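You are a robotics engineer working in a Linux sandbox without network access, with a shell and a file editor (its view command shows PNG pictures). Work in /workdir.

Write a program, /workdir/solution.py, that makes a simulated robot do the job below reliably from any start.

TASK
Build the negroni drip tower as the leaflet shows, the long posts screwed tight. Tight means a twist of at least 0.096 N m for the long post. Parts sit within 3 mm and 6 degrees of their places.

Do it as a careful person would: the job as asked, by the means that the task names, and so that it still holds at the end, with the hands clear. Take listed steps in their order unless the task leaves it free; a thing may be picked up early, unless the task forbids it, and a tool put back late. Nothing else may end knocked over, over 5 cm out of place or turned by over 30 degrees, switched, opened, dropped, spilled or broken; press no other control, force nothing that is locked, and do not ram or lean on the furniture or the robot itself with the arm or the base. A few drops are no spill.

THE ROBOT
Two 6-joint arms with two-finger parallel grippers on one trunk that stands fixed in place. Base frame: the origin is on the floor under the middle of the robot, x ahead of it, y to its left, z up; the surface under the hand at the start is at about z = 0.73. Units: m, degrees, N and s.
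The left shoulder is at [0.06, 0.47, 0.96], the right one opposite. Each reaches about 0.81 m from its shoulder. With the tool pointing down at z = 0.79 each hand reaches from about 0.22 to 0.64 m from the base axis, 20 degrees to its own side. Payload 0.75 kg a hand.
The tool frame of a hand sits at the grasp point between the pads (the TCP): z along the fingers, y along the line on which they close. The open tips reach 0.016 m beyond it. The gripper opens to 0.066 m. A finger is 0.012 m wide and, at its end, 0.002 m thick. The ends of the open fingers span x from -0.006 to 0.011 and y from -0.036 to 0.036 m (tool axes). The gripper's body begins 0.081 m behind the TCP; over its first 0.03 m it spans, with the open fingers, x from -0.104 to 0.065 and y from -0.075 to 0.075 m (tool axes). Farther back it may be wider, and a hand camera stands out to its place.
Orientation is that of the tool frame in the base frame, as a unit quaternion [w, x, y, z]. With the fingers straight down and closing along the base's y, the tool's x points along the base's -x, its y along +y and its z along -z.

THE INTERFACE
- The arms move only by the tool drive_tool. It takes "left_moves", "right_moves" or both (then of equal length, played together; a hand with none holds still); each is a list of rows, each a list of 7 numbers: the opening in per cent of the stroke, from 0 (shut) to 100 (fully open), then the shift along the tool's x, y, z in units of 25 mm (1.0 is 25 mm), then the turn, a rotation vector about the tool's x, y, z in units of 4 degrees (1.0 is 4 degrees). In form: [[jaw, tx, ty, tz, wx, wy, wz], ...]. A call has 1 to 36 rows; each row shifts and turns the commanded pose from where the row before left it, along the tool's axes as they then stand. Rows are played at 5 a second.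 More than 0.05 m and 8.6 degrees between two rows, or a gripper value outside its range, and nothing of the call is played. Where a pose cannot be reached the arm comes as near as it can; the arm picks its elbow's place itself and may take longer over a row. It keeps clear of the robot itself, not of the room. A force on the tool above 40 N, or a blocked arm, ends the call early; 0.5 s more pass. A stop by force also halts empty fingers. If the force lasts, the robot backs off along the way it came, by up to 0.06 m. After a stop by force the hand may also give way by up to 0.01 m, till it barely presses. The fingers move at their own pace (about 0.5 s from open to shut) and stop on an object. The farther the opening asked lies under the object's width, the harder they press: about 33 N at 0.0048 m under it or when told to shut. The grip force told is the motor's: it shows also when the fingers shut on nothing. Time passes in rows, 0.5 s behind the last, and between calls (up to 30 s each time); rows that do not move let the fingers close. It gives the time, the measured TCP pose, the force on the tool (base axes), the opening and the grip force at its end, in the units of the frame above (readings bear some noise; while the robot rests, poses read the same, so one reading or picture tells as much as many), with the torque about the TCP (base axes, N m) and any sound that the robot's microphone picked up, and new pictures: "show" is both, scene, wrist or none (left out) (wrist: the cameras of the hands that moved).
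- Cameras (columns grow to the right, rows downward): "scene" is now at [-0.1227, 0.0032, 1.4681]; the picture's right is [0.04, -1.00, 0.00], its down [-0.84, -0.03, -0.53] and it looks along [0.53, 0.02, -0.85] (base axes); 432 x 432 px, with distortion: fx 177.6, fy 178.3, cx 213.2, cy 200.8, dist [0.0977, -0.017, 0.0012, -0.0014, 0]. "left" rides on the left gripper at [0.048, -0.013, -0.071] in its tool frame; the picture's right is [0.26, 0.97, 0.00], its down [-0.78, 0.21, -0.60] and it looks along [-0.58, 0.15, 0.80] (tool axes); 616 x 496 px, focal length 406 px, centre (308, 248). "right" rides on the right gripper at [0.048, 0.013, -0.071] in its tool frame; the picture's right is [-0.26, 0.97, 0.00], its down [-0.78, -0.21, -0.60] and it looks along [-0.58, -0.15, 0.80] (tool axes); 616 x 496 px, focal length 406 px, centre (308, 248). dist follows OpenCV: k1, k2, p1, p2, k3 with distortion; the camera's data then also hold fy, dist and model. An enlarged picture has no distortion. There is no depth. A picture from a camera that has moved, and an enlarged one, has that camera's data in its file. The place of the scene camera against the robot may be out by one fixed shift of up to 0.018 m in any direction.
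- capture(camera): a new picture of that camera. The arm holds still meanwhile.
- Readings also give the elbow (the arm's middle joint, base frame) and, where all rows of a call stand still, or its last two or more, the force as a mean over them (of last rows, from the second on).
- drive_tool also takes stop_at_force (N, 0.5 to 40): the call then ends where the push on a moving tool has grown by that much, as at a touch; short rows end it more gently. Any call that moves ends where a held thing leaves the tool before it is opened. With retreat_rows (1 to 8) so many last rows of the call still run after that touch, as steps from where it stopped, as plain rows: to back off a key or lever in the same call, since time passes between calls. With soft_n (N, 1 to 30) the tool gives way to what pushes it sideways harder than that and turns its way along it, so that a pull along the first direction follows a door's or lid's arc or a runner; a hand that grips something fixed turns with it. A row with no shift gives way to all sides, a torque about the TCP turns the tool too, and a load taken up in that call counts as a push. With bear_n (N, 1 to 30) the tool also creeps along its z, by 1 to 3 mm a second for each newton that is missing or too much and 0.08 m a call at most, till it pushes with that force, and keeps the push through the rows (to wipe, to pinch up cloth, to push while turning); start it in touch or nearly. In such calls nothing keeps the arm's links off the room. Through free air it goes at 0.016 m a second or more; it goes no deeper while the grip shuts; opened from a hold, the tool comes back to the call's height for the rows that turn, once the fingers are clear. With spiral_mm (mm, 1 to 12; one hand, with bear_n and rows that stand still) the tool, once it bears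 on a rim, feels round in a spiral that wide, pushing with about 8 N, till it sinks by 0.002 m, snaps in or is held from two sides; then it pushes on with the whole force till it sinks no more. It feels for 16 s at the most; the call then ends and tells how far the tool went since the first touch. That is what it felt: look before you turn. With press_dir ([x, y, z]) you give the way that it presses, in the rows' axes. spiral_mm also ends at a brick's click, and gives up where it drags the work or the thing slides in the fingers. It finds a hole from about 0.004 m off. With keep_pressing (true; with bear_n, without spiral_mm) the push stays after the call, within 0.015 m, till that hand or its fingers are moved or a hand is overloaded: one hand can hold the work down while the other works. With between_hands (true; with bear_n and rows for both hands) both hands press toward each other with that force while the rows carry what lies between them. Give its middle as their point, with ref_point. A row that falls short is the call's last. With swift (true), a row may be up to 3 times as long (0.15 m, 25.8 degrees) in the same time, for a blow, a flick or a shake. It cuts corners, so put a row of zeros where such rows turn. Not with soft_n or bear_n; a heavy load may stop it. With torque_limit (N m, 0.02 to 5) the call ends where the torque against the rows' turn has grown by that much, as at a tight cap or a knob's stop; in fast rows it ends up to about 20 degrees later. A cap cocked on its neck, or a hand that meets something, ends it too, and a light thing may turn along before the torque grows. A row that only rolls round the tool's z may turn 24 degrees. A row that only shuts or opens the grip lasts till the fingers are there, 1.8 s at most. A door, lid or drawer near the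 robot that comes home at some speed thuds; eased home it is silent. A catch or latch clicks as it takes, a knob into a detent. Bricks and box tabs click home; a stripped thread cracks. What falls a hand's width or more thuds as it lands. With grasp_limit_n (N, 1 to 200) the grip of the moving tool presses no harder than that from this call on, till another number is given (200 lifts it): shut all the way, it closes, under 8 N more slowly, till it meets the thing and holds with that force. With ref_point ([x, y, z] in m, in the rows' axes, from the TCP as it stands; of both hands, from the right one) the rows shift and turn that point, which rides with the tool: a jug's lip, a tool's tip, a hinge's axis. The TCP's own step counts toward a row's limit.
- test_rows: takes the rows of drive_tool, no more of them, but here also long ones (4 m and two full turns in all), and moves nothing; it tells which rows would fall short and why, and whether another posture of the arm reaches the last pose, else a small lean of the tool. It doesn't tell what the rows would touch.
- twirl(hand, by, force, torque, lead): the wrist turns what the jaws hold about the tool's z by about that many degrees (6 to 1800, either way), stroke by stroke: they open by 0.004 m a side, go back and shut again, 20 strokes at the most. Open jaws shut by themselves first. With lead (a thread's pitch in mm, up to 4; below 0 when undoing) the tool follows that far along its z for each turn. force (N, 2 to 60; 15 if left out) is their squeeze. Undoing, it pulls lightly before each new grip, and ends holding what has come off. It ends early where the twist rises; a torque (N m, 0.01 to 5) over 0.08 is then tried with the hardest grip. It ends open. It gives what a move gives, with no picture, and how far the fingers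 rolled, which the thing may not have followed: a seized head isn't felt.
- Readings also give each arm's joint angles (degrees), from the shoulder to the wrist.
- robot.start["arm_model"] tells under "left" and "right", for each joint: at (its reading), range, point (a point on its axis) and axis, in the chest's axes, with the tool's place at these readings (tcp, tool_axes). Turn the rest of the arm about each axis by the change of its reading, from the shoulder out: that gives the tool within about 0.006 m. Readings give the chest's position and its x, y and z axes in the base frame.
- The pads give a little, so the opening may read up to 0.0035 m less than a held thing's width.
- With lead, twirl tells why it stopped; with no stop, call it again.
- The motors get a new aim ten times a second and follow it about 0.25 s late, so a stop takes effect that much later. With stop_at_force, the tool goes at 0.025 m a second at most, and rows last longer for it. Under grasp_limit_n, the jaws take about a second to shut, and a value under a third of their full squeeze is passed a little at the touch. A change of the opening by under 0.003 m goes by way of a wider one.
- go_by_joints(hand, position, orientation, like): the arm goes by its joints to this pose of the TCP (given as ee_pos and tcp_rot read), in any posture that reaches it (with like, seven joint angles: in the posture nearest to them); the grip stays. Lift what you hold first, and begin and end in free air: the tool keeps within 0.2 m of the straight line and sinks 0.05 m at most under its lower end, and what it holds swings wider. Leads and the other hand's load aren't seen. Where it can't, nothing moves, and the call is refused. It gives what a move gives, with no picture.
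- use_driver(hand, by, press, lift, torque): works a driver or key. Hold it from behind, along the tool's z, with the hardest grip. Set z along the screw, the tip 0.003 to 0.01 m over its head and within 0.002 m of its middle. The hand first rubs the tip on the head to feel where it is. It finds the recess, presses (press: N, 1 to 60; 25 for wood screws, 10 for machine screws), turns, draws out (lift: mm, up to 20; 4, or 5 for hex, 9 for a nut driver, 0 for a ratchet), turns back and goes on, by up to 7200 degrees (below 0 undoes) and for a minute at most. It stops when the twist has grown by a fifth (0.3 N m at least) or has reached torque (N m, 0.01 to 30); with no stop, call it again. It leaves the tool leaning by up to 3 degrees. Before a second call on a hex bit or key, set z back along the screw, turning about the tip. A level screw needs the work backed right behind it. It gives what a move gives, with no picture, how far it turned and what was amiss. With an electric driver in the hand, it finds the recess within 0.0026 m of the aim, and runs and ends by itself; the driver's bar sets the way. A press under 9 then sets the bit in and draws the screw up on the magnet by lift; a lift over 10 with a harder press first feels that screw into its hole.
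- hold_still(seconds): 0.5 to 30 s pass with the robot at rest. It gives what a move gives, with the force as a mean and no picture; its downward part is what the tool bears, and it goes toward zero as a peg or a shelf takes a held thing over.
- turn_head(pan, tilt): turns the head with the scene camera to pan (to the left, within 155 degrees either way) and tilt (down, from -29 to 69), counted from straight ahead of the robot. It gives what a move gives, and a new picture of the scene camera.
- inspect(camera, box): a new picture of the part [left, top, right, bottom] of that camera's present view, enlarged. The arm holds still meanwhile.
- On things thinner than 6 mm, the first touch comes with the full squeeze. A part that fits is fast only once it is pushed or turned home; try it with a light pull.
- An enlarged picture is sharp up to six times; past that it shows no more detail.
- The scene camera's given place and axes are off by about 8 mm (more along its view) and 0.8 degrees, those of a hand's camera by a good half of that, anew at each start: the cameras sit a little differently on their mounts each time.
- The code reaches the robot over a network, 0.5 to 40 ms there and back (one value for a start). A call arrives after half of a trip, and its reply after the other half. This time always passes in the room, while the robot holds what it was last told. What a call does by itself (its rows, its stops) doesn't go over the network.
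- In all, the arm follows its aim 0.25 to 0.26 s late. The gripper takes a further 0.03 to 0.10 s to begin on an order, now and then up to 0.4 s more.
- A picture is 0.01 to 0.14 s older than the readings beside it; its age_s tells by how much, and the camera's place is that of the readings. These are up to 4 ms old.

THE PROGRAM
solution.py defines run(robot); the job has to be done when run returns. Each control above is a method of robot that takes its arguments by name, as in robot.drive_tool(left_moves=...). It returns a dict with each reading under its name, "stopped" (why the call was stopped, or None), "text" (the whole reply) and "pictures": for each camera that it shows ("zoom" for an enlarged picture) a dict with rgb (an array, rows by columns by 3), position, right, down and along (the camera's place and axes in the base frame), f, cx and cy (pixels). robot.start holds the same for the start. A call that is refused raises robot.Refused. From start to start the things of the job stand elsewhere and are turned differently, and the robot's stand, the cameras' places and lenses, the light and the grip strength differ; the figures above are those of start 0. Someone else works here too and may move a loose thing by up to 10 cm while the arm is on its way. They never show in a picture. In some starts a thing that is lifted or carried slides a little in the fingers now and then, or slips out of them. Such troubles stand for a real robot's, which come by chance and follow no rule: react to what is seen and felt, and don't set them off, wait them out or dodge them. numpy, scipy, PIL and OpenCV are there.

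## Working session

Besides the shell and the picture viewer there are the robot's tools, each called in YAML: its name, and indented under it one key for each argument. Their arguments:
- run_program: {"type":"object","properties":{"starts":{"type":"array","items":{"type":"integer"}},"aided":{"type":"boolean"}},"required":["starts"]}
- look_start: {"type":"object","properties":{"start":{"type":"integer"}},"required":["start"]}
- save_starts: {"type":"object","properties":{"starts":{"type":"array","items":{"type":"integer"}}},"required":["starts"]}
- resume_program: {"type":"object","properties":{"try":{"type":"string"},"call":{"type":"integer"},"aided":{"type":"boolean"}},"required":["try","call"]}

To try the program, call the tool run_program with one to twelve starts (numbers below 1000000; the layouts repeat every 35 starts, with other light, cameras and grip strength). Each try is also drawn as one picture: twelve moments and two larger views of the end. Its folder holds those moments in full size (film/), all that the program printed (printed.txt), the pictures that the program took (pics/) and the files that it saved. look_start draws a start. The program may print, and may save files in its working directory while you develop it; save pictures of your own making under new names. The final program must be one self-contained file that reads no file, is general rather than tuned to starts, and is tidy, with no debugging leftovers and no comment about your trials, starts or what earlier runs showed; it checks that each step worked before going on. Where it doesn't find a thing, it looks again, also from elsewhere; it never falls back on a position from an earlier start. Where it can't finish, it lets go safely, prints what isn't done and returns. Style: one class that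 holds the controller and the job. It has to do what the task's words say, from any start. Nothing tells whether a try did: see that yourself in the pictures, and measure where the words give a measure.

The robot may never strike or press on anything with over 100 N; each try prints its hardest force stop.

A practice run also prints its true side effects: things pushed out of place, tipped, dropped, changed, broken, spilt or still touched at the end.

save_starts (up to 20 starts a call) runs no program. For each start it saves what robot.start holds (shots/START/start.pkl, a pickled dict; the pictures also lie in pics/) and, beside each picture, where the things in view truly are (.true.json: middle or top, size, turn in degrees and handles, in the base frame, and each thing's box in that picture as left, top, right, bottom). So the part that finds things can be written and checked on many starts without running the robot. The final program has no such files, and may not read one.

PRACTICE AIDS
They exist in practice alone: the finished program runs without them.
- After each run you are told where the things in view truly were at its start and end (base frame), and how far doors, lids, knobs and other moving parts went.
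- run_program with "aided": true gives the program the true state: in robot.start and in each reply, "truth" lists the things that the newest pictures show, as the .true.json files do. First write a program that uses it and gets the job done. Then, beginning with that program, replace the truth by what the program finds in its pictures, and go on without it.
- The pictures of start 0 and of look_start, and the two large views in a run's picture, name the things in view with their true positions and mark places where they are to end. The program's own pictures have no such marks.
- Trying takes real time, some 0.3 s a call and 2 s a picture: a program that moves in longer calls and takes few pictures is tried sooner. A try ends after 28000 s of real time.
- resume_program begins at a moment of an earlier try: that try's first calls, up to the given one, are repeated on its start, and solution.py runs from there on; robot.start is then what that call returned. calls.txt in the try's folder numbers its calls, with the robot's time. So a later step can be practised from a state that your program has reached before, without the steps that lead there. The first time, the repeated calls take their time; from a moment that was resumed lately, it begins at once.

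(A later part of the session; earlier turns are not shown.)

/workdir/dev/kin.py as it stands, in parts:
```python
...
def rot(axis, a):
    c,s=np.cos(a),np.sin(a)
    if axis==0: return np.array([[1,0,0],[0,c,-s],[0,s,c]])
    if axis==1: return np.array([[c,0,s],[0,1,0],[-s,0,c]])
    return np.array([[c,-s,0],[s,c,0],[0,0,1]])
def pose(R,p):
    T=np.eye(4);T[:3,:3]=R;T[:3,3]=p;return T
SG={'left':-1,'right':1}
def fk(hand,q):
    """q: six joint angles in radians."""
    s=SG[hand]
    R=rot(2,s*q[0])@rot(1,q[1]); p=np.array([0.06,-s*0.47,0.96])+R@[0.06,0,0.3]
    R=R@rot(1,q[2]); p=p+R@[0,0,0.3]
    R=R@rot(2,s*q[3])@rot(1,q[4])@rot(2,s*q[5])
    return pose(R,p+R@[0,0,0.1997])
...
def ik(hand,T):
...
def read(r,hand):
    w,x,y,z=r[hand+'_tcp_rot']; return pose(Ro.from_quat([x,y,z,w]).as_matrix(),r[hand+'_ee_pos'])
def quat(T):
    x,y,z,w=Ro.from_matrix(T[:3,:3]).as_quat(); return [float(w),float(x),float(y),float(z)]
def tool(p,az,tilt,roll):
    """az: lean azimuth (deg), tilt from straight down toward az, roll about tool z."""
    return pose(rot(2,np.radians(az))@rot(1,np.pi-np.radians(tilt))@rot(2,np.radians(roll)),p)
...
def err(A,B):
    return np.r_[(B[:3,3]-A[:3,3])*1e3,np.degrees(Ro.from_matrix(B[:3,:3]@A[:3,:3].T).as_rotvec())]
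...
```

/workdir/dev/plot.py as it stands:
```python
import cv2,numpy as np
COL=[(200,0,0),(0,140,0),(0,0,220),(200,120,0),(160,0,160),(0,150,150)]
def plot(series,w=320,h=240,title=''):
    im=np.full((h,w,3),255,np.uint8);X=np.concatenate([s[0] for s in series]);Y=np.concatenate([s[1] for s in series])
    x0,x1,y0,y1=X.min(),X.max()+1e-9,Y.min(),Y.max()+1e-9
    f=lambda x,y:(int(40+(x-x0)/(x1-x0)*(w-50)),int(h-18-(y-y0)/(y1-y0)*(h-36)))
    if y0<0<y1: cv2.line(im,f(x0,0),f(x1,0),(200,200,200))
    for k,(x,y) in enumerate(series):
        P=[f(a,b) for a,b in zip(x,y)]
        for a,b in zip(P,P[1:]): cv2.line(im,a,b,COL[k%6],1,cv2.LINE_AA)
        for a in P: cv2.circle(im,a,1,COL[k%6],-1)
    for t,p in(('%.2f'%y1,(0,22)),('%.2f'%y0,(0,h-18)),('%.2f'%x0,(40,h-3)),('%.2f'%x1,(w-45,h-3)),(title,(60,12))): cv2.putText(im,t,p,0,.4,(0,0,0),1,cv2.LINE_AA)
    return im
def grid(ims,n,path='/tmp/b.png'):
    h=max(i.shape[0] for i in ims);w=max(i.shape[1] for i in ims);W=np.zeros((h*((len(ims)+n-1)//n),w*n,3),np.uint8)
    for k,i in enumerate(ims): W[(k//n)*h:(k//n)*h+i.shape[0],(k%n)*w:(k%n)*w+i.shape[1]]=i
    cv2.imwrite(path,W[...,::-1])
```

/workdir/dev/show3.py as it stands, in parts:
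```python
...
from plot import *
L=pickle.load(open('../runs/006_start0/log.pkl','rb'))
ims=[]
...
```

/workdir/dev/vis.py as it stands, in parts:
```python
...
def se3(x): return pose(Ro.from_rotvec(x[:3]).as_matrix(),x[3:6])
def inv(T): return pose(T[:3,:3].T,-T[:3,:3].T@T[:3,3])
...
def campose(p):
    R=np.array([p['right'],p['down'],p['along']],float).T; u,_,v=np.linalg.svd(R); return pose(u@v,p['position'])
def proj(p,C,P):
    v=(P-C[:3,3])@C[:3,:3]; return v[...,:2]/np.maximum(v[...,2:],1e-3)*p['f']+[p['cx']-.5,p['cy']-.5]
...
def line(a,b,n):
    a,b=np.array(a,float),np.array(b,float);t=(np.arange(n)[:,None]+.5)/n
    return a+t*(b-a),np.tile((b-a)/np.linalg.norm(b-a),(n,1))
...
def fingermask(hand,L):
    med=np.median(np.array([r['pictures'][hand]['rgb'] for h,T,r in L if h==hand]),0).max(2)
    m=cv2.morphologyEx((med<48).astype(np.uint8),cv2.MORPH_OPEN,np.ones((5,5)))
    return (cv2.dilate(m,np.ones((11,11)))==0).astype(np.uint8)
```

View /tmp/a.png

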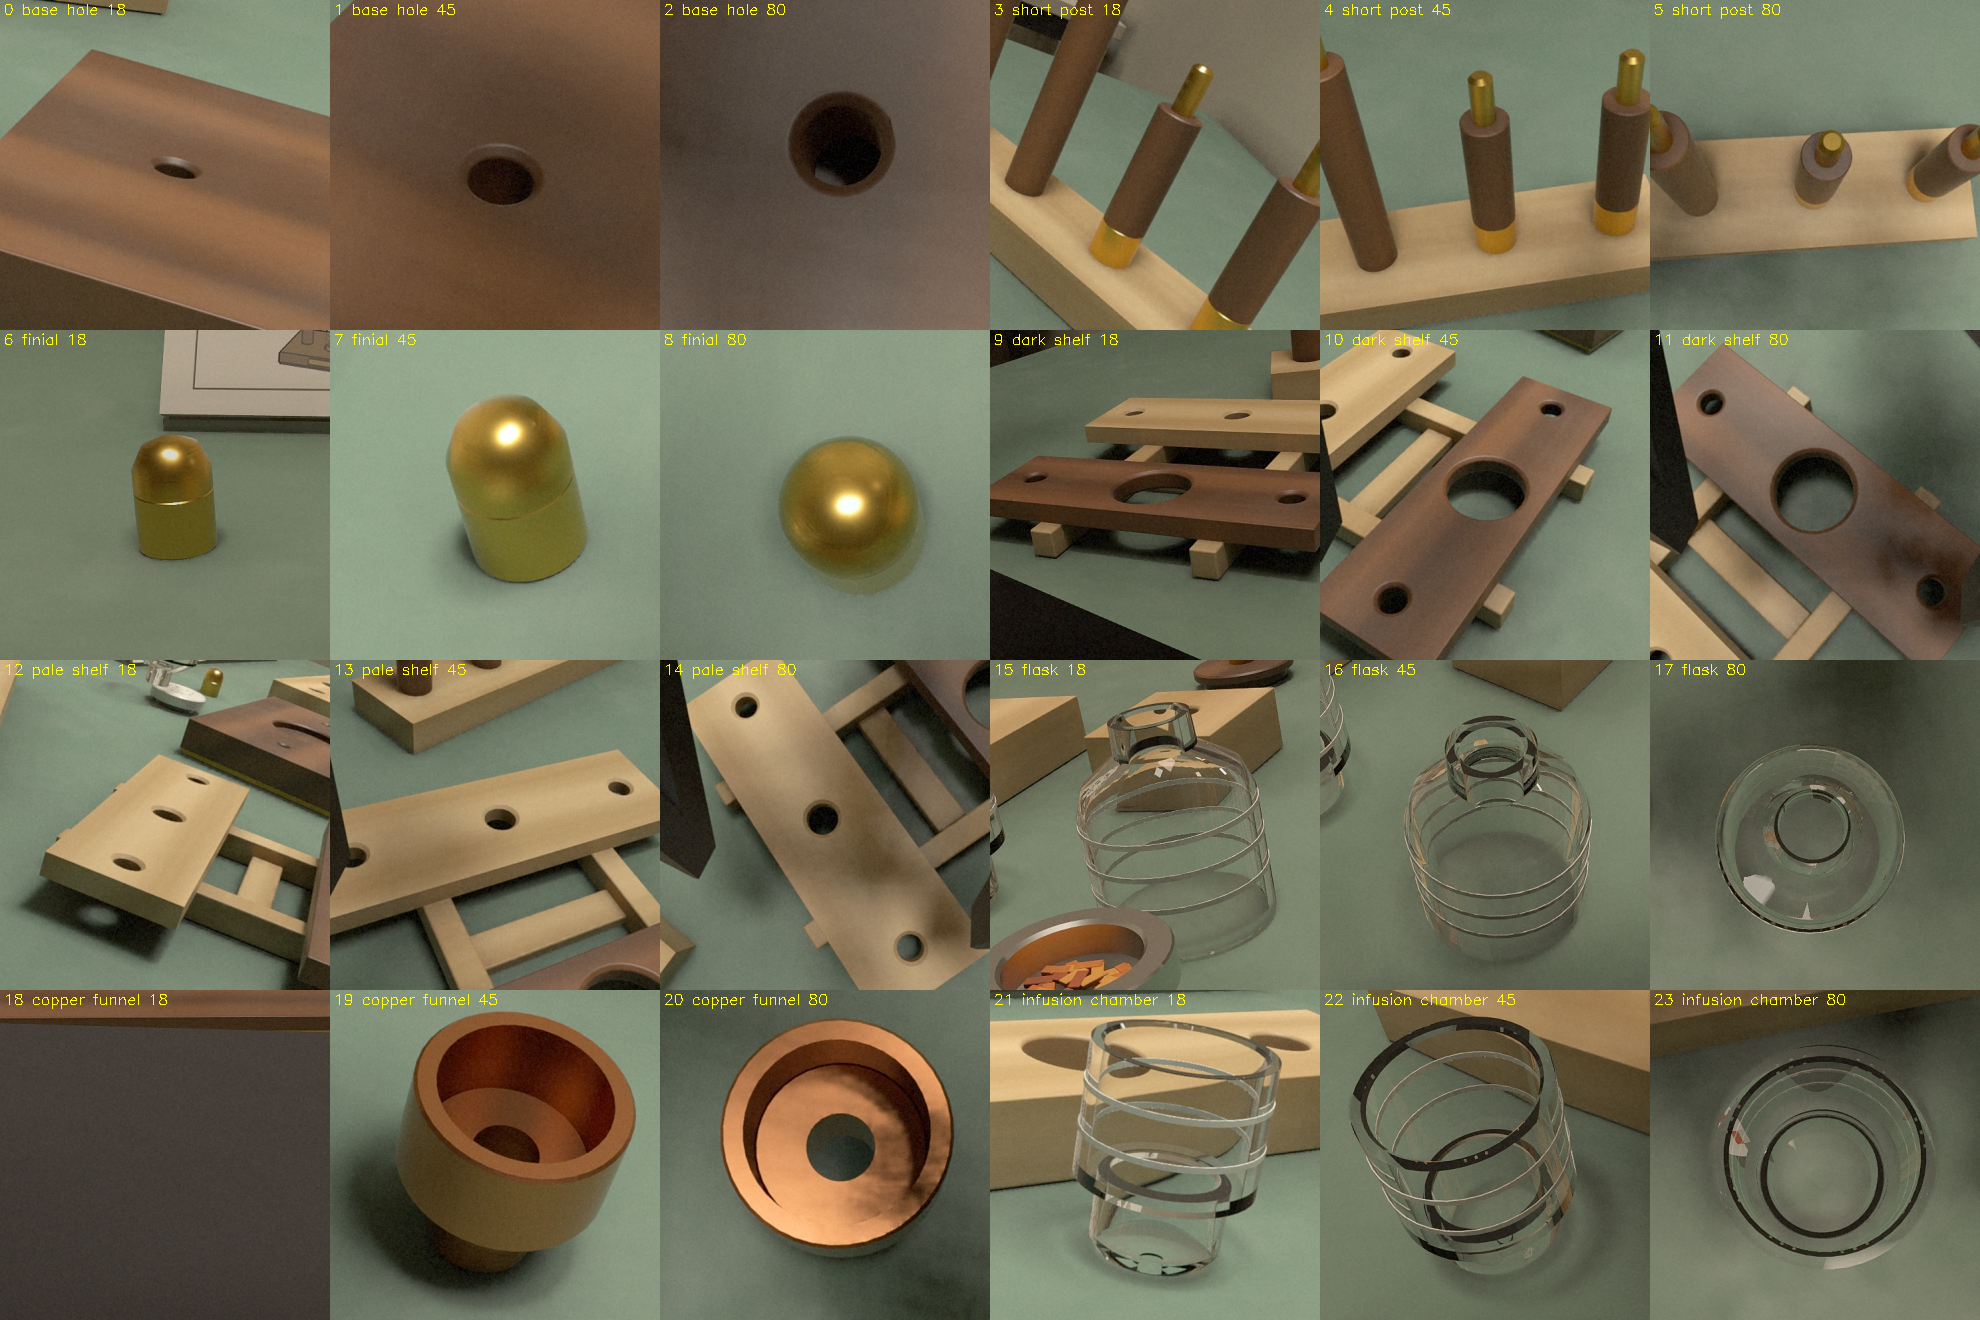

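View /tmp/b.png

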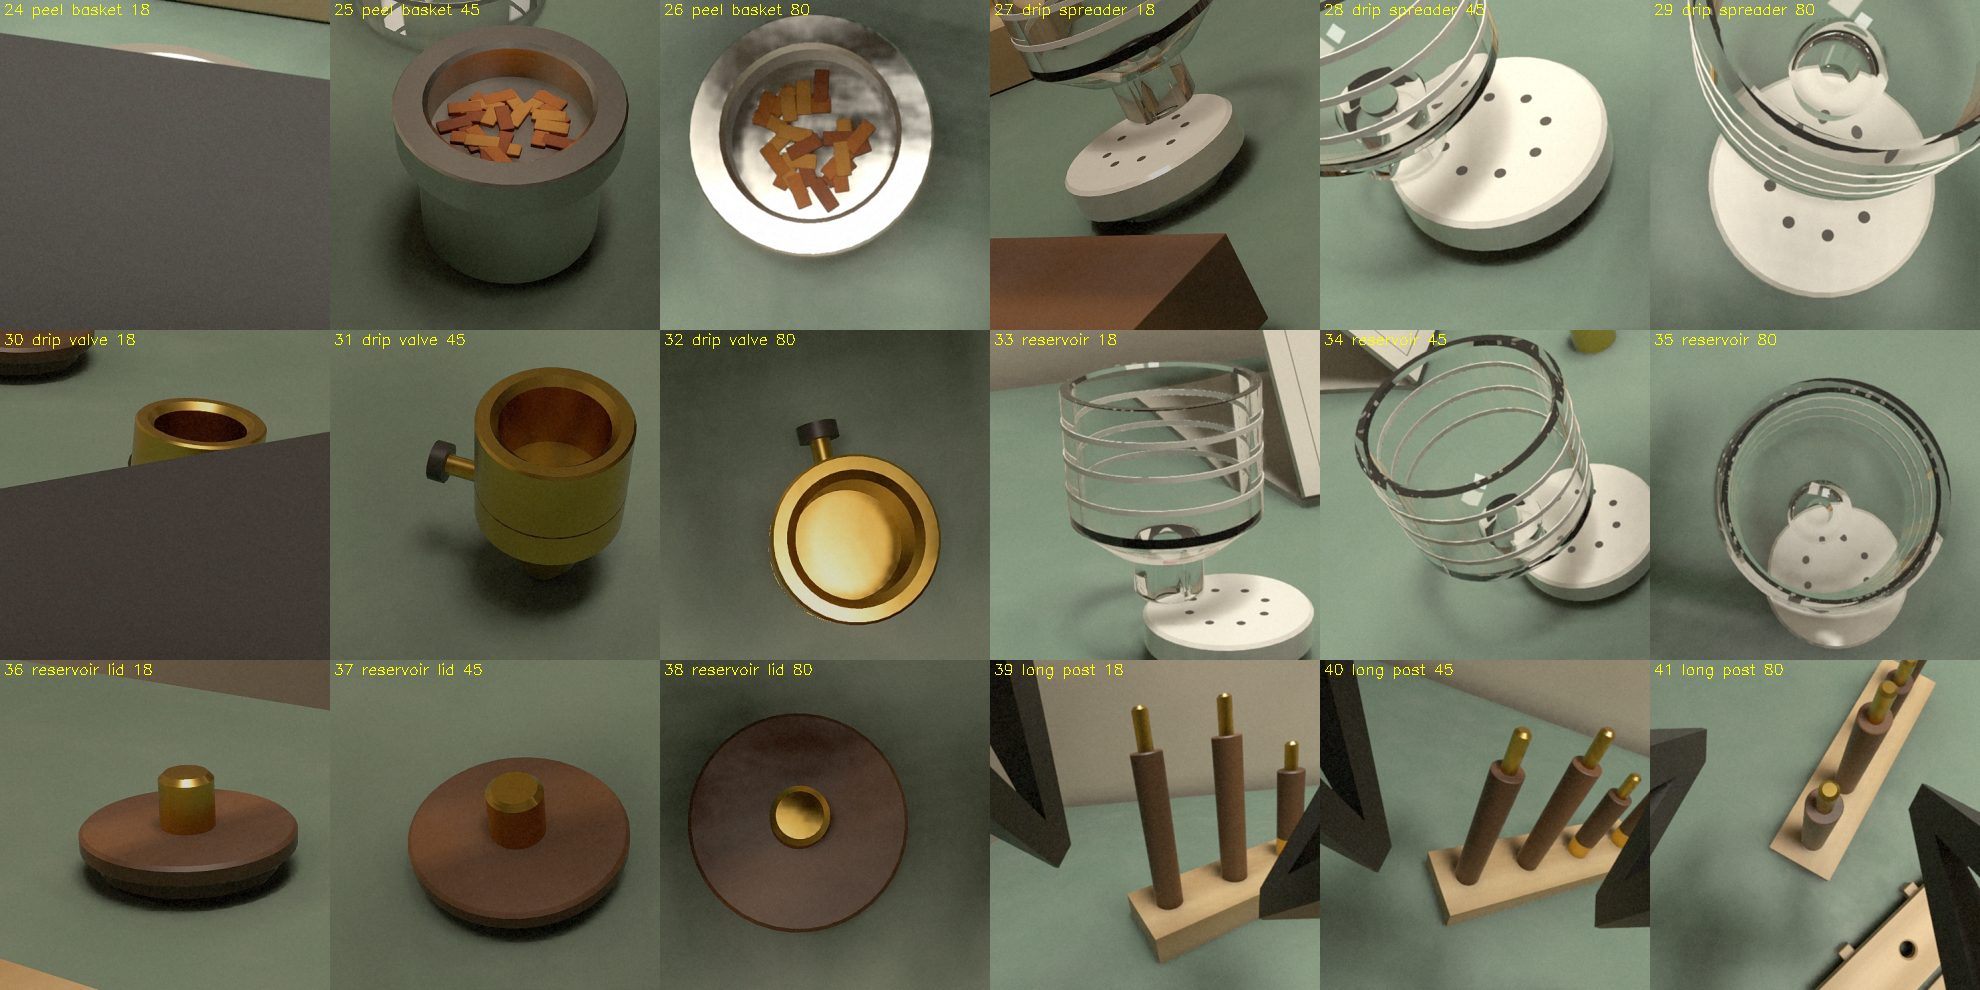

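View /tmp/c.png

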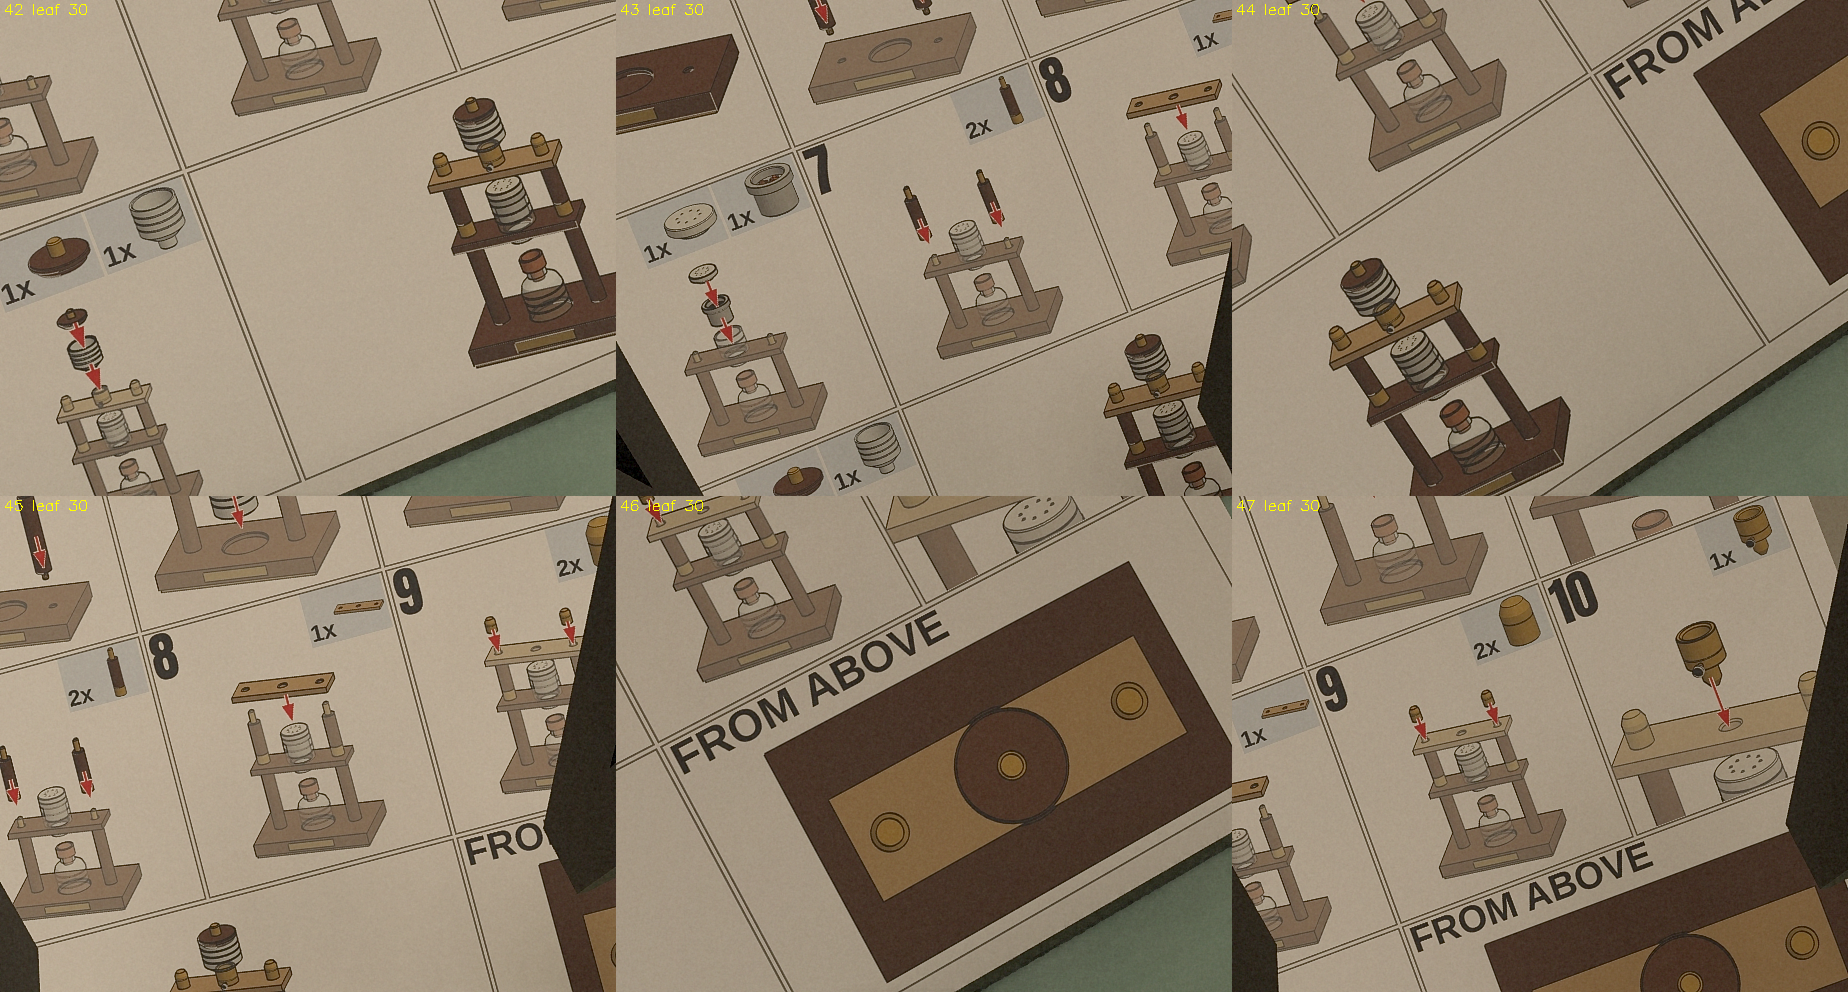

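```bash
cd /workdir/dev; cat >> vis.py <<'EOF'
def mount(h):
    s=SG[h]; return pose(rot(2,s*np.radians(14.85))@np.array([[0,-.8024,-.5968],[1,0,0],[0,-.5968,.8024]]),[.04805,.0127*s,-.071])
EOF
cat > prof.py <<'EOF'
import sys
from vis import *
from plot import *
CAL={'left':([1.27,.05,.11,-2.65,-.38,.21],[.13,.07,-.22,1.71,2.32,5.18],[-.49,-1.01,.34]),'right':([-1.28,-.06,-.39,2.52,2.78,-1.25],[-.23,.6,-.64,-1.08,3.14,2.9],[0,1.08,-1.93])}
L=pickle.load(open('../runs/006_start0/log.pkl','rb'))
def truecam(h,p):
    C=campose(p);C[:3,3]-=np.array(CAL[h][2])/1e3
    T=fk(h,ik(h,C@inv(mount(h)))+np.radians(CAL[h][0]))
    return T@mount(h)@se3(np.r_[np.radians(CAL[h][1][:3]),np.array(CAL[h][1][3:])/1e3])
if __name__=='__main__':
  ims=[]
  for i in map(int,sys.argv[1:]):
    t,el,h,r,box=L[i];p=r['pictures']['zoom'];C=truecam(h,p)
    c=np.array(t['centre'])+[.0017,-.0025,0];d=C[:3,3]-c;u=np.cross([0,0,1],d);u/=np.linalg.norm(u)
    H=max(t['size'])*1e3+24;s=640/H;z0=t['foot_top_z'][0]
    X,Z=np.meshgrid((np.arange(640)-320)/s,H-12-np.arange(640)/s)
    P=np.array([c[0],c[1],z0])+X[...,None]*u/1e3+Z[...,None]*[0,0,1e-3]
    uv=proj(p,C,P).astype(np.float32);im=cv2.remap((255*(p['rgb']/255.)**.7).astype(np.uint8),uv[...,0],uv[...,1],cv2.INTER_CUBIC)
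    o=im.copy();st=5 if H<100 else 10
    for k in range(-60,200,st):
        x=int(320+k*s);y=int((H-12-k)*s);cv2.line(o,(x,0),(x,640),(0,255,255));cv2.line(o,(0,y),(640,y),(0,255,255))
        cv2.putText(im,str(k),(x-6,634),0,.4,(255,255,0));cv2.putText(im,str(k),(0,y+4),0,.4,(255,255,0))
    im=cv2.addWeighted(im,.8,o,.2,0);cv2.putText(im,f"{i} {t['name']} el{np.degrees(np.arcsin(d[2]/np.linalg.norm(d))):.0f}",(30,14),0,.5,(255,255,0));ims.append(im)
  grid(ims,3)
EOF
python3 prof.py 3 6 15 21 33 36
```

```text
(no output)
```

View /tmp/b.png

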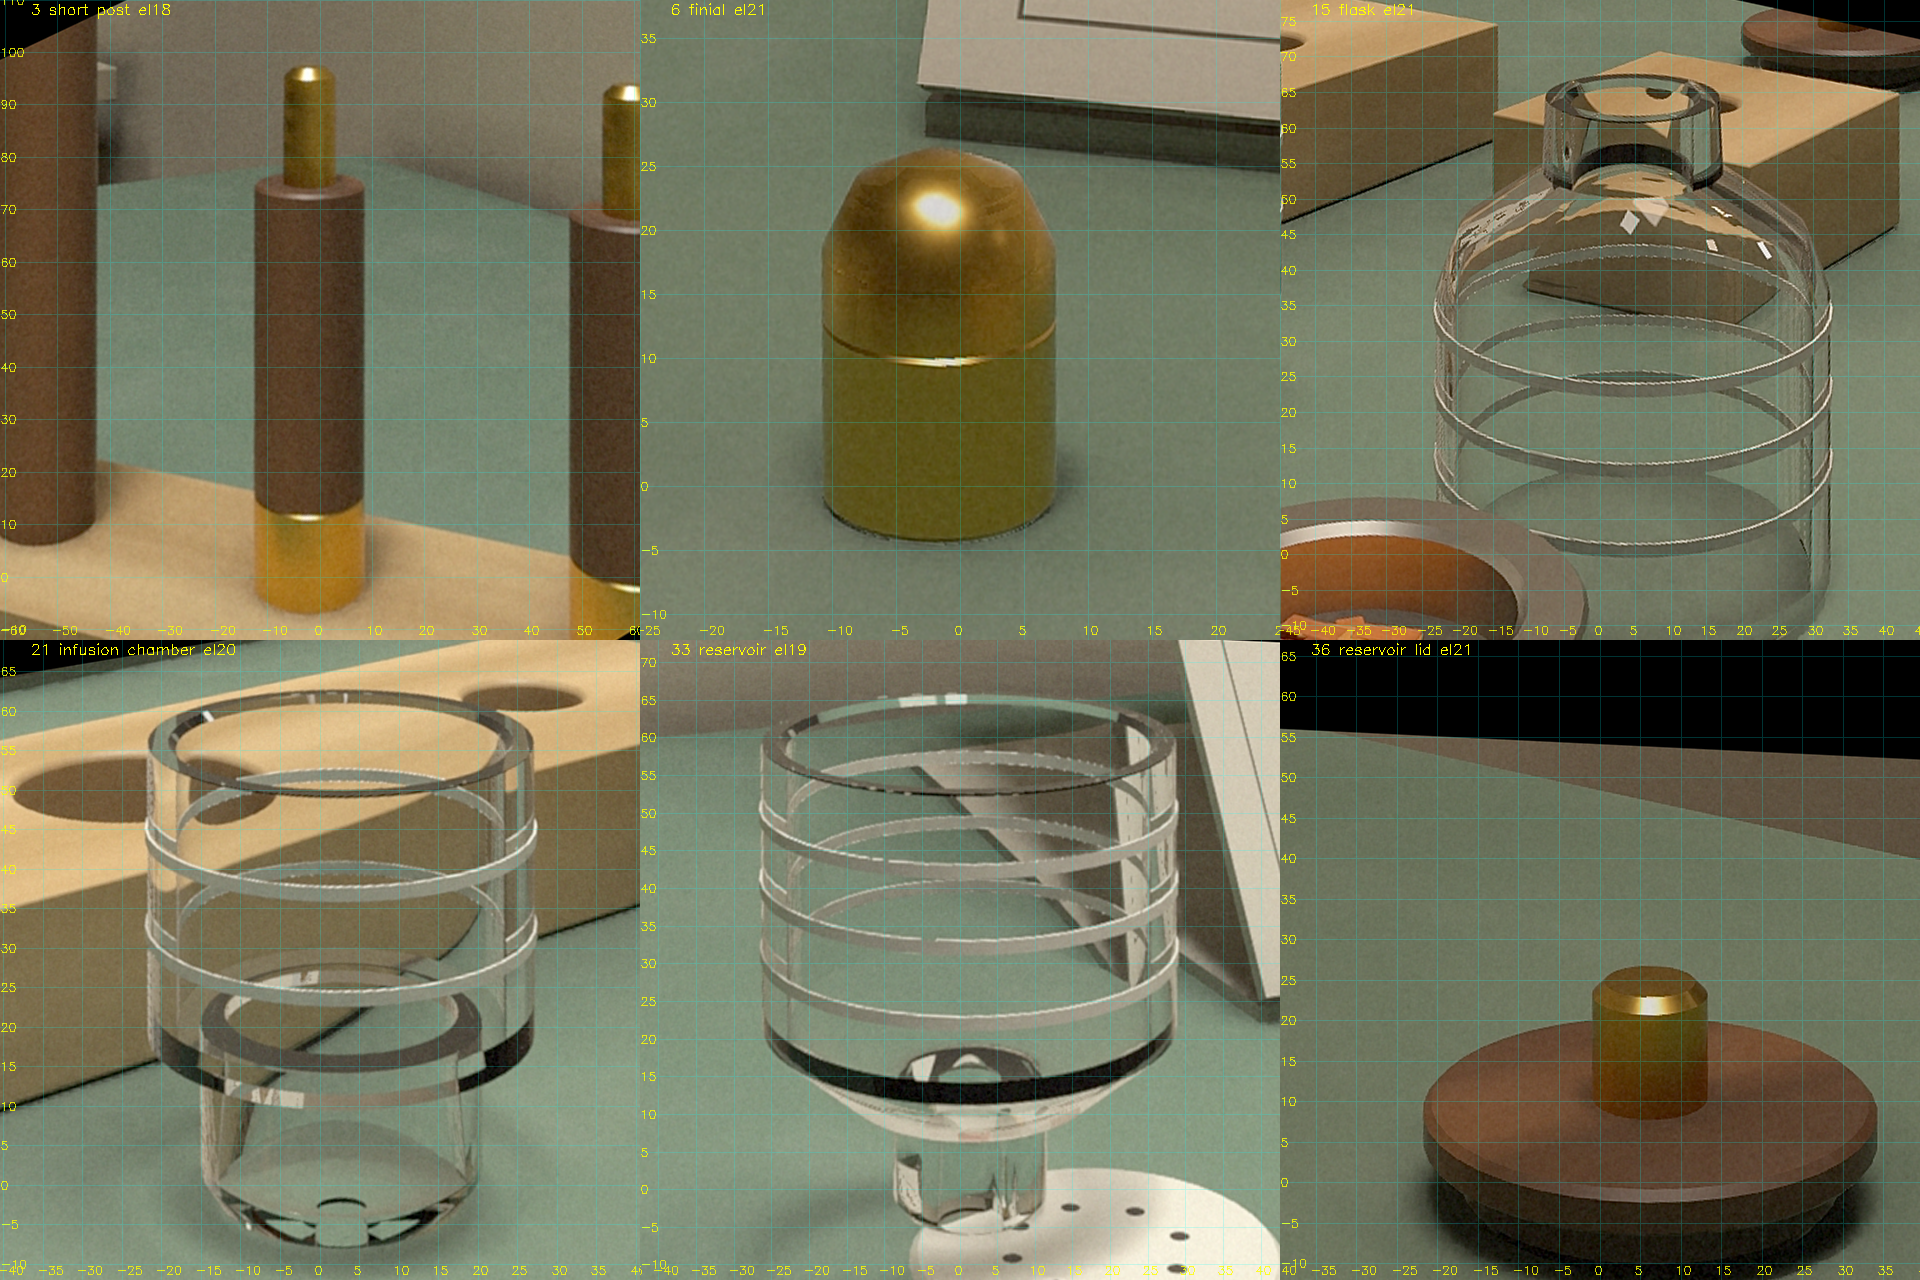

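```bash
cd /workdir
cat > dev/e4.py <<'EOF'
def strip(r): return {k:v for k,v in r.items() if k not in('pictures','text','arm_model')}
def run(robot):
    r=robot.start; log=[];pics=[]
    for h in SG:
        r=robot.go_by_joints(hand=h,position=[0.30,-SG[h]*0.45,1.05],orientation=[0,0,1,0])
    h='left';C=tool([.45,.47,1.0],0,0,0);r=robot.go_by_joints(hand=h,position=list(C[:3,3]),orientation=quat(C))
    for step,n in((2,1),(.02,1),(.1,1),(.3,1),(1,1),(.1,5),(.3,5)):
        E=[]
        for k in range(12):
            r=robot.drive_tool(left_moves=[[100,0,step/25,0,0,0,0]]*n);C[1,3]+=step*n/1e3;E.append(err(C,read(r,h)))
        E=np.array(E);print(step,n,E[:,1],E.std(0))
    r=robot.turn_head(pan=0,tilt=40)
    for h in SG:
        o='left' if h=='right' else 'right'
        for jaw in(100,75,50,25,0):
            r=robot.drive_tool(**{h+'_moves':[[jaw,0,0,0,0,0,0]]*3},show='wrist');pics.append((h,jaw,r));print(h,jaw,r[h+'_finger_gap'],r[h+'_finger_force'],r['time_s'])
        r=robot.drive_tool(**{h+'_moves':[[100,0,0,0,0,0,0]]*3})
    for roll in (0,90,180-8,-90):
        T=tool([.25,.05,1.12],-60,50,roll);q=ik('left',T)
        r=robot.go_by_joints(hand='left',position=list(T[:3,3]),orientation=quat(T),like=list(np.insert(np.degrees(q),2,0)))
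        r=robot.drive_tool(left_moves=[[100,0,0,0,0,0,0]],show='scene');p=r['pictures']['scene']
        d=T[:3,3]-.09*T[:3,2]-p['position'];u=p['cx']+p['f']*d@p['right']/(d@p['along']);v=p['cy']+p['f']*d@p['down']/(d@p['along'])
        z=robot.inspect(camera='scene',box=[int(u-60),int(v-60),int(u+60),int(v+60)]);log.append((roll,strip(r),z['pictures']['zoom']))
    pickle.dump((log,pics),open('log.pkl','wb'))
EOF
cat dev/kin.py dev/e4.py > solution.py
```

```text
(no output)
```

run_program:
  starts: [0]

```text
start 0: the program ran to its end; ended at 114 s after 112 calls; force stops 0; side effects: none; picture: runs/007_start0/film.png
truly, at the start (base frame, m): tower base middle [0.473, 0.101, 0.743], turned -85.0 degrees; short post middle [0.631, 0.309, 0.801], turned -54.0 degrees; short post middle [0.666, 0.26, 0.801], turned -54.0 degrees; finial middle [0.61, -0.011, 0.743], turned -127.0 degrees; dark shelf middle [0.347, 0.346, 0.749], turned -74.0 degrees; pale shelf middle [0.443, 0.374, 0.749], turned -74.0 degrees; flask middle [0.365, -0.161, 0.763], turned -113.0 degrees; copper funnel middle [0.337, 0.087, 0.746], turned 45.0 degrees; infusion chamber middle [0.458, -0.154, 0.758], turned -106.0 degrees; peel basket middle [0.343, -0.08, 0.748], turned 8.0 degrees; drip spreader middle [0.593, 0.09, 0.738], turned -141.0 degrees; drip valve middle [0.317, -0.379, 0.751], turned 86.0 degrees; reservoir middle [0.61, 0.1, 0.775], turned -167.0 degrees; reservoir lid middle [0.469, -0.413, 0.743], turned 72.0 degrees; long post middle [0.562, 0.406, 0.815], turned 126.0 degrees; long post middle [0.597, 0.358, 0.815], turned 126.0 degrees
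truly, at the end (base frame, m): tower base middle [0.473, 0.101, 0.743], turned -85.0 degrees; finial middle [0.343, 0.152, 0.743], turned 14.0 degrees; short post middle [0.666, 0.26, 0.801], turned -54.0 degrees; finial middle [0.61, -0.011, 0.743], turned -127.0 degrees; dark shelf middle [0.347, 0.346, 0.749], turned -74.0 degrees; pale shelf middle [0.443, 0.374, 0.749], turned -74.0 degrees; flask middle [0.365, -0.161, 0.763], turned -113.0 degrees; copper funnel middle [0.337, 0.087, 0.746], turned 45.0 degrees; infusion chamber middle [0.458, -0.154, 0.758], turned -106.0 degrees; peel basket middle [0.343, -0.08, 0.748], turned 8.0 degrees; drip spreader middle [0.593, 0.09, 0.738], turned -141.0 degrees; drip valve middle [0.317, -0.379, 0.751], turned 86.0 degrees; reservoir middle [0.61, 0.1, 0.775], turned -167.0 degrees; reservoir lid middle [0.469, -0.413, 0.743], turned 72.0 degrees; long post middle [0.562, 0.406, 0.815], turned 126.0 degrees; long post middle [0.597, 0.358, 0.815], turned 126.0 degrees
2 1 [-1.5 -2.2 -1.6 -1.5 -1.7 -1.6 -2.5 -0.9 -1.1 -0.9 -1.1 -1.2] [0.29 0.47 0.21 0.03 0.07 0.05]
0.02 1 [-1.22 -1.24 -1.16 -1.18 -1.2  -1.22 -1.24 -1.16 -1.18 -1.2  -1.22 -1.24] [0.2  0.03 0.12 0.   0.06 0.  ]
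0.1 1 [-1.24 -1.34 -1.44 -1.54 -1.54 -1.64 -1.74 -1.84 -1.04 -1.14 -1.24 -1.34] [0.1  0.23 0.08 0.   0.   0.  ]
0.3 1 [-1.64 -1.84 -1.44 -1.64 -1.94 -2.24 -1.64 -1.94 -1.44 -1.74 -2.04 -2.24] [0.16 0.26 0.04 0.   0.   0.  ]
1 1 [-2.54 -1.94 -2.44 -1.64 -2.04 -1.24 -1.54 -1.74 -1.94 -2.04 -1.84 -2.04] [0.12 0.34 0.13 0.   0.05 0.05]
0.1 5 [-1.74 -2.14 -2.24 -1.84 -1.84 -2.04 -1.74 -1.74 -1.94 -1.94 -1.64 -1.74] [0.14 0.18 0.15 0.04 0.04 0.03]
0.3 5 [-2.14 -2.54 -1.44 -1.74 -1.84 -2.04 -1.84 -1.74 -1.74 -1.14 -2.14 -1.64] [0.28 0.35 0.11 0.   0.05 0.06]
left 100 0.066 0.1 86.3
left 75 0.05 0.0 87.6
left 50 0.033 0.1 88.9
left 25 0.017 0.0 90.3
left 0 0.0 25.7 91.6
right 100 0.066 0.0 94.2
right 75 0.05 0.1 95.6
right 50 0.033 0.0 96.9
right 25 0.017 0.1 98.2
right 0 0.0 25.7 99.5
```

```bash
cd /workdir/dev; cat > show4.py <<'EOF'
from vis import *
from plot import *
log,pics=pickle.load(open('../runs/007_start0/log.pkl','rb'))
g=lambda im:np.ascontiguousarray((255*(im/255.)**.55).astype(np.uint8))
ims=[cv2.resize(g(z['rgb']),(496,496)) for _,_,z in log]
ims+=[cv2.resize(g(r['pictures'][h]['rgb']),(496,400)) for h,j,r in pics if h=='left' and j!=75]
grid(ims,4)
EOF
python3 show4.py
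```

```text
(no output)
```

View /tmp/b.png

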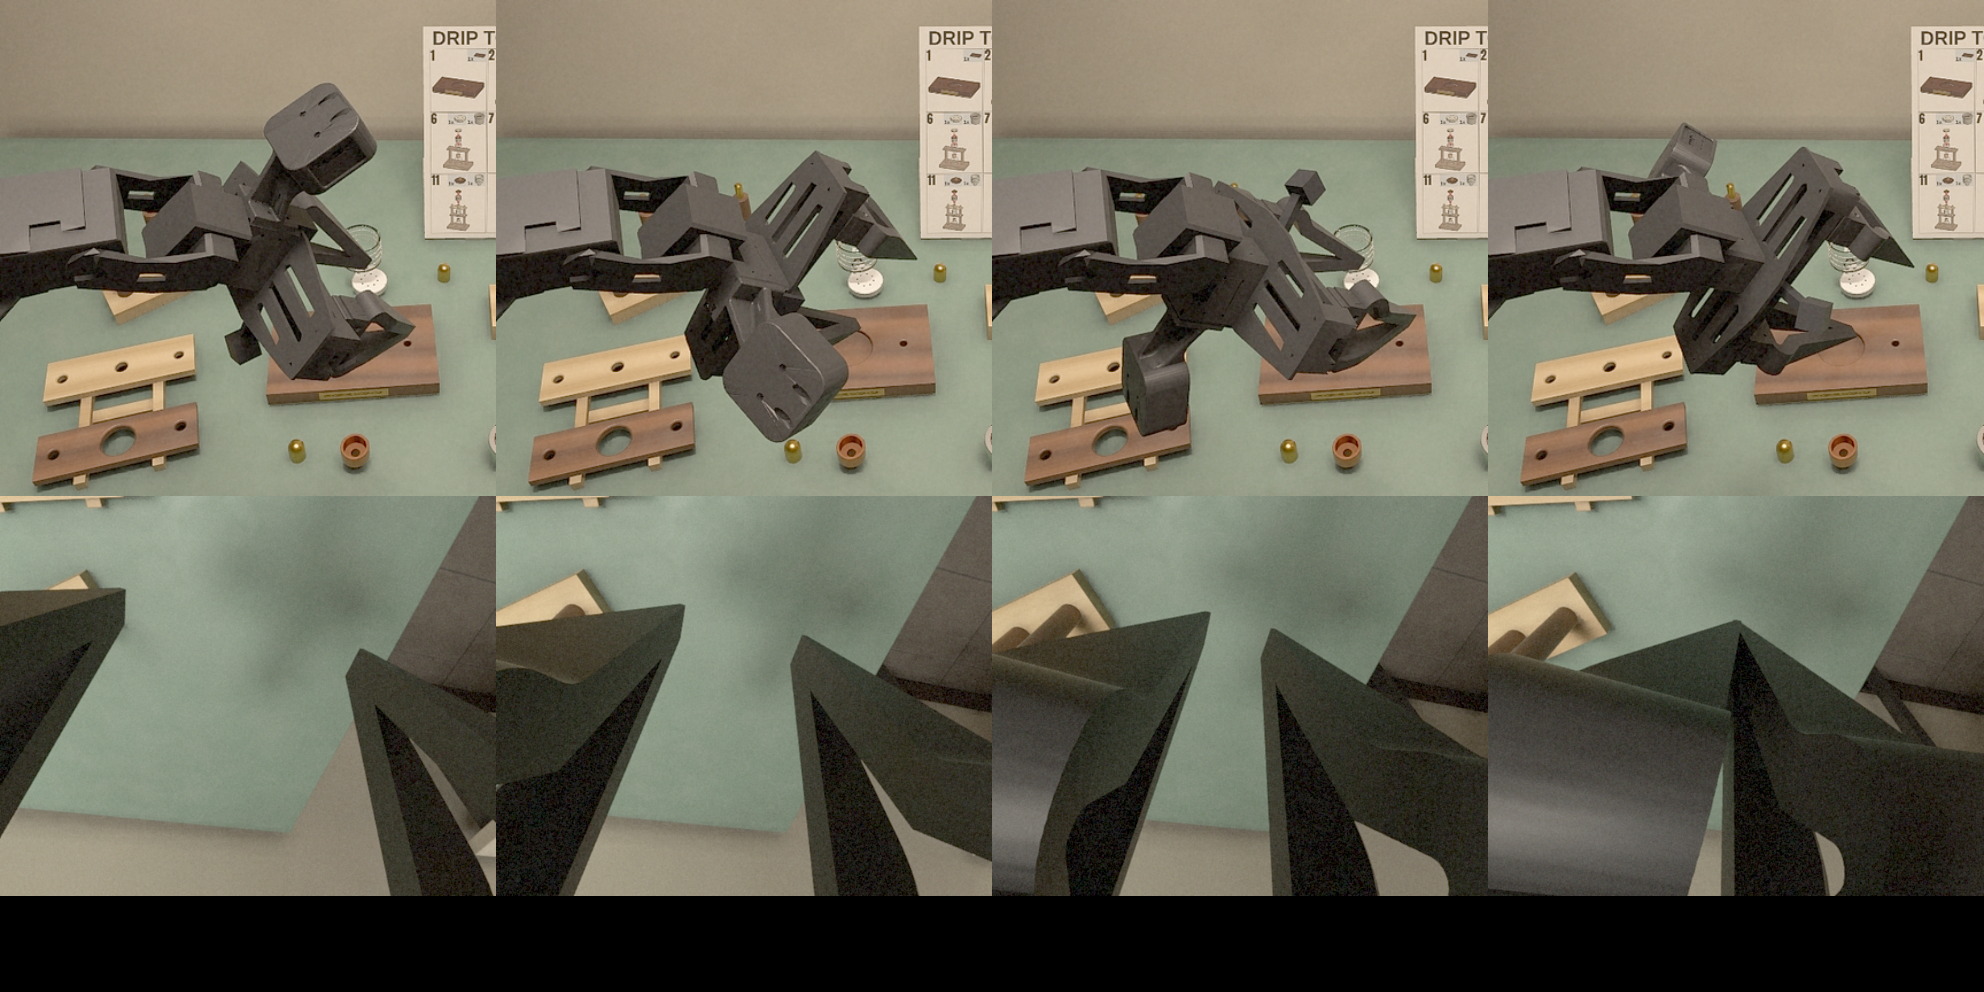

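```bash
cd /workdir/dev; cat > fing.py <<'EOF'
from prof import *
log,pics=pickle.load(open('../runs/007_start0/log.pkl','rb'))
ims=[]
def gridim(p,C,fn,x0,x1,y0,y1,s,title):
    X,Y=np.meshgrid(np.arange(x0,x1,1/s),np.arange(y0,y1,1/s));uv=proj(p,C,fn(X,Y)/1e3).astype(np.float32)
    im=cv2.remap((255*(p['rgb']/255.)**.5).astype(np.uint8),uv[...,0],uv[...,1],cv2.INTER_LINEAR);o=im.copy()
    for k in range(-200,200,10):
        x=int((k-x0)*s);y=int((k-y0)*s);cv2.line(o,(x,0),(x,999),(0,255,255));cv2.line(o,(0,y),(999,y),(0,255,255))
        if s>4 or k%20==0: cv2.putText(im,str(k),(x-6,im.shape[0]-4),0,.35,(255,255,0));cv2.putText(im,str(k),(0,y+4),0,.35,(255,255,0))
    im=cv2.addWeighted(im,.8,o,.2,0);cv2.putText(im,title,(30,14),0,.5,(255,255,0));return im
for h,j,r in pics:
    if j!=100: continue
    p=r['pictures'][h];C=mount(h)@se3(np.r_[np.radians(CAL[h][1][:3]),np.array(CAL[h][1][3:])/1e3])
    for sg in(-1,1):
        ims.append(gridim(p,C,lambda X,Y:np.stack([X,X*0+sg*33,Y],-1),-40,40,-70,25,5.5,f'{h} plane y={sg*33} (x,z)'))
for roll,r,p in log:
    T=fk('left',ik('left',read(r,'left'))+np.radians(CAL['left'][0]));C=inv(T)@campose(p)
    print(roll,C[:3,3]/np.linalg.norm(C[:3,3]))
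grid(ims,4)
# carve the fingers from the masks at all openings
g=np.stack(np.meshgrid(np.arange(-30,40,1.),np.arange(0,45,1.),np.arange(-60,22,2.),indexing='ij'),-1)
occ=np.ones(g.shape[:3],bool)
for h,j,r in pics:
    p=r['pictures'][h];C=mount(h)@se3(np.r_[np.radians(CAL[h][1][:3]),np.array(CAL[h][1][3:])/1e3])
    f=cv2.GaussianBlur(p['rgb'].astype(np.float32),(0,0),1);free=(f[...,1]>75)&(f[...,1]>f[...,0]*1.1)
    for sg in(-1,1):
        P=g*[1,sg,1]+[0,sg*r[h+'_finger_gap']*500,0];uv=np.round(proj(p,C,P/1e3)).astype(int)
        k=(uv[...,0]>=0)&(uv[...,0]<616)&(uv[...,1]>=0)&(uv[...,1]<496)
        occ[k]&=~free[uv[k][:,1],uv[k][:,0]]
for iz in range(g.shape[2]-1,0,-2):
    P=g[:,:,iz][occ[:,:,iz]]
    if len(P): print(g[0,0,iz,2],'x',P[:,0].min(),P[:,0].max(),'ymax',P[:,1].max(),'x at y0',P[P[:,1]<=1][:,0].min(),P[P[:,1]<=1][:,0].max())
EOF
python3 fing.py
```

```text
0 [-0.42 -0.59 -0.69]
90 [-0.59  0.42 -0.69]
172 [ 0.34  0.64 -0.69]
-90 [ 0.59 -0.43 -0.69]Traceback (most recent call last):
  File "/workdir/dev/fing.py", line 32, in <module>
    if len(P): print(g[0,0,iz,2],'x',P[:,0].min(),P[:,0].max(),'ymax',P[:,1].max(),'x at y0',P[P[:,1]<=1][:,0].min(),P[P[:,1]<=1][:,0].max())
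                                                                                             ~~~~~~~~~~~~~~~~~~~~~^^
    return umr_minimum(a, axis, None, out, keepdims, initial, where)
ValueError: zero-size array to reduction operation minimum which has no identity
```

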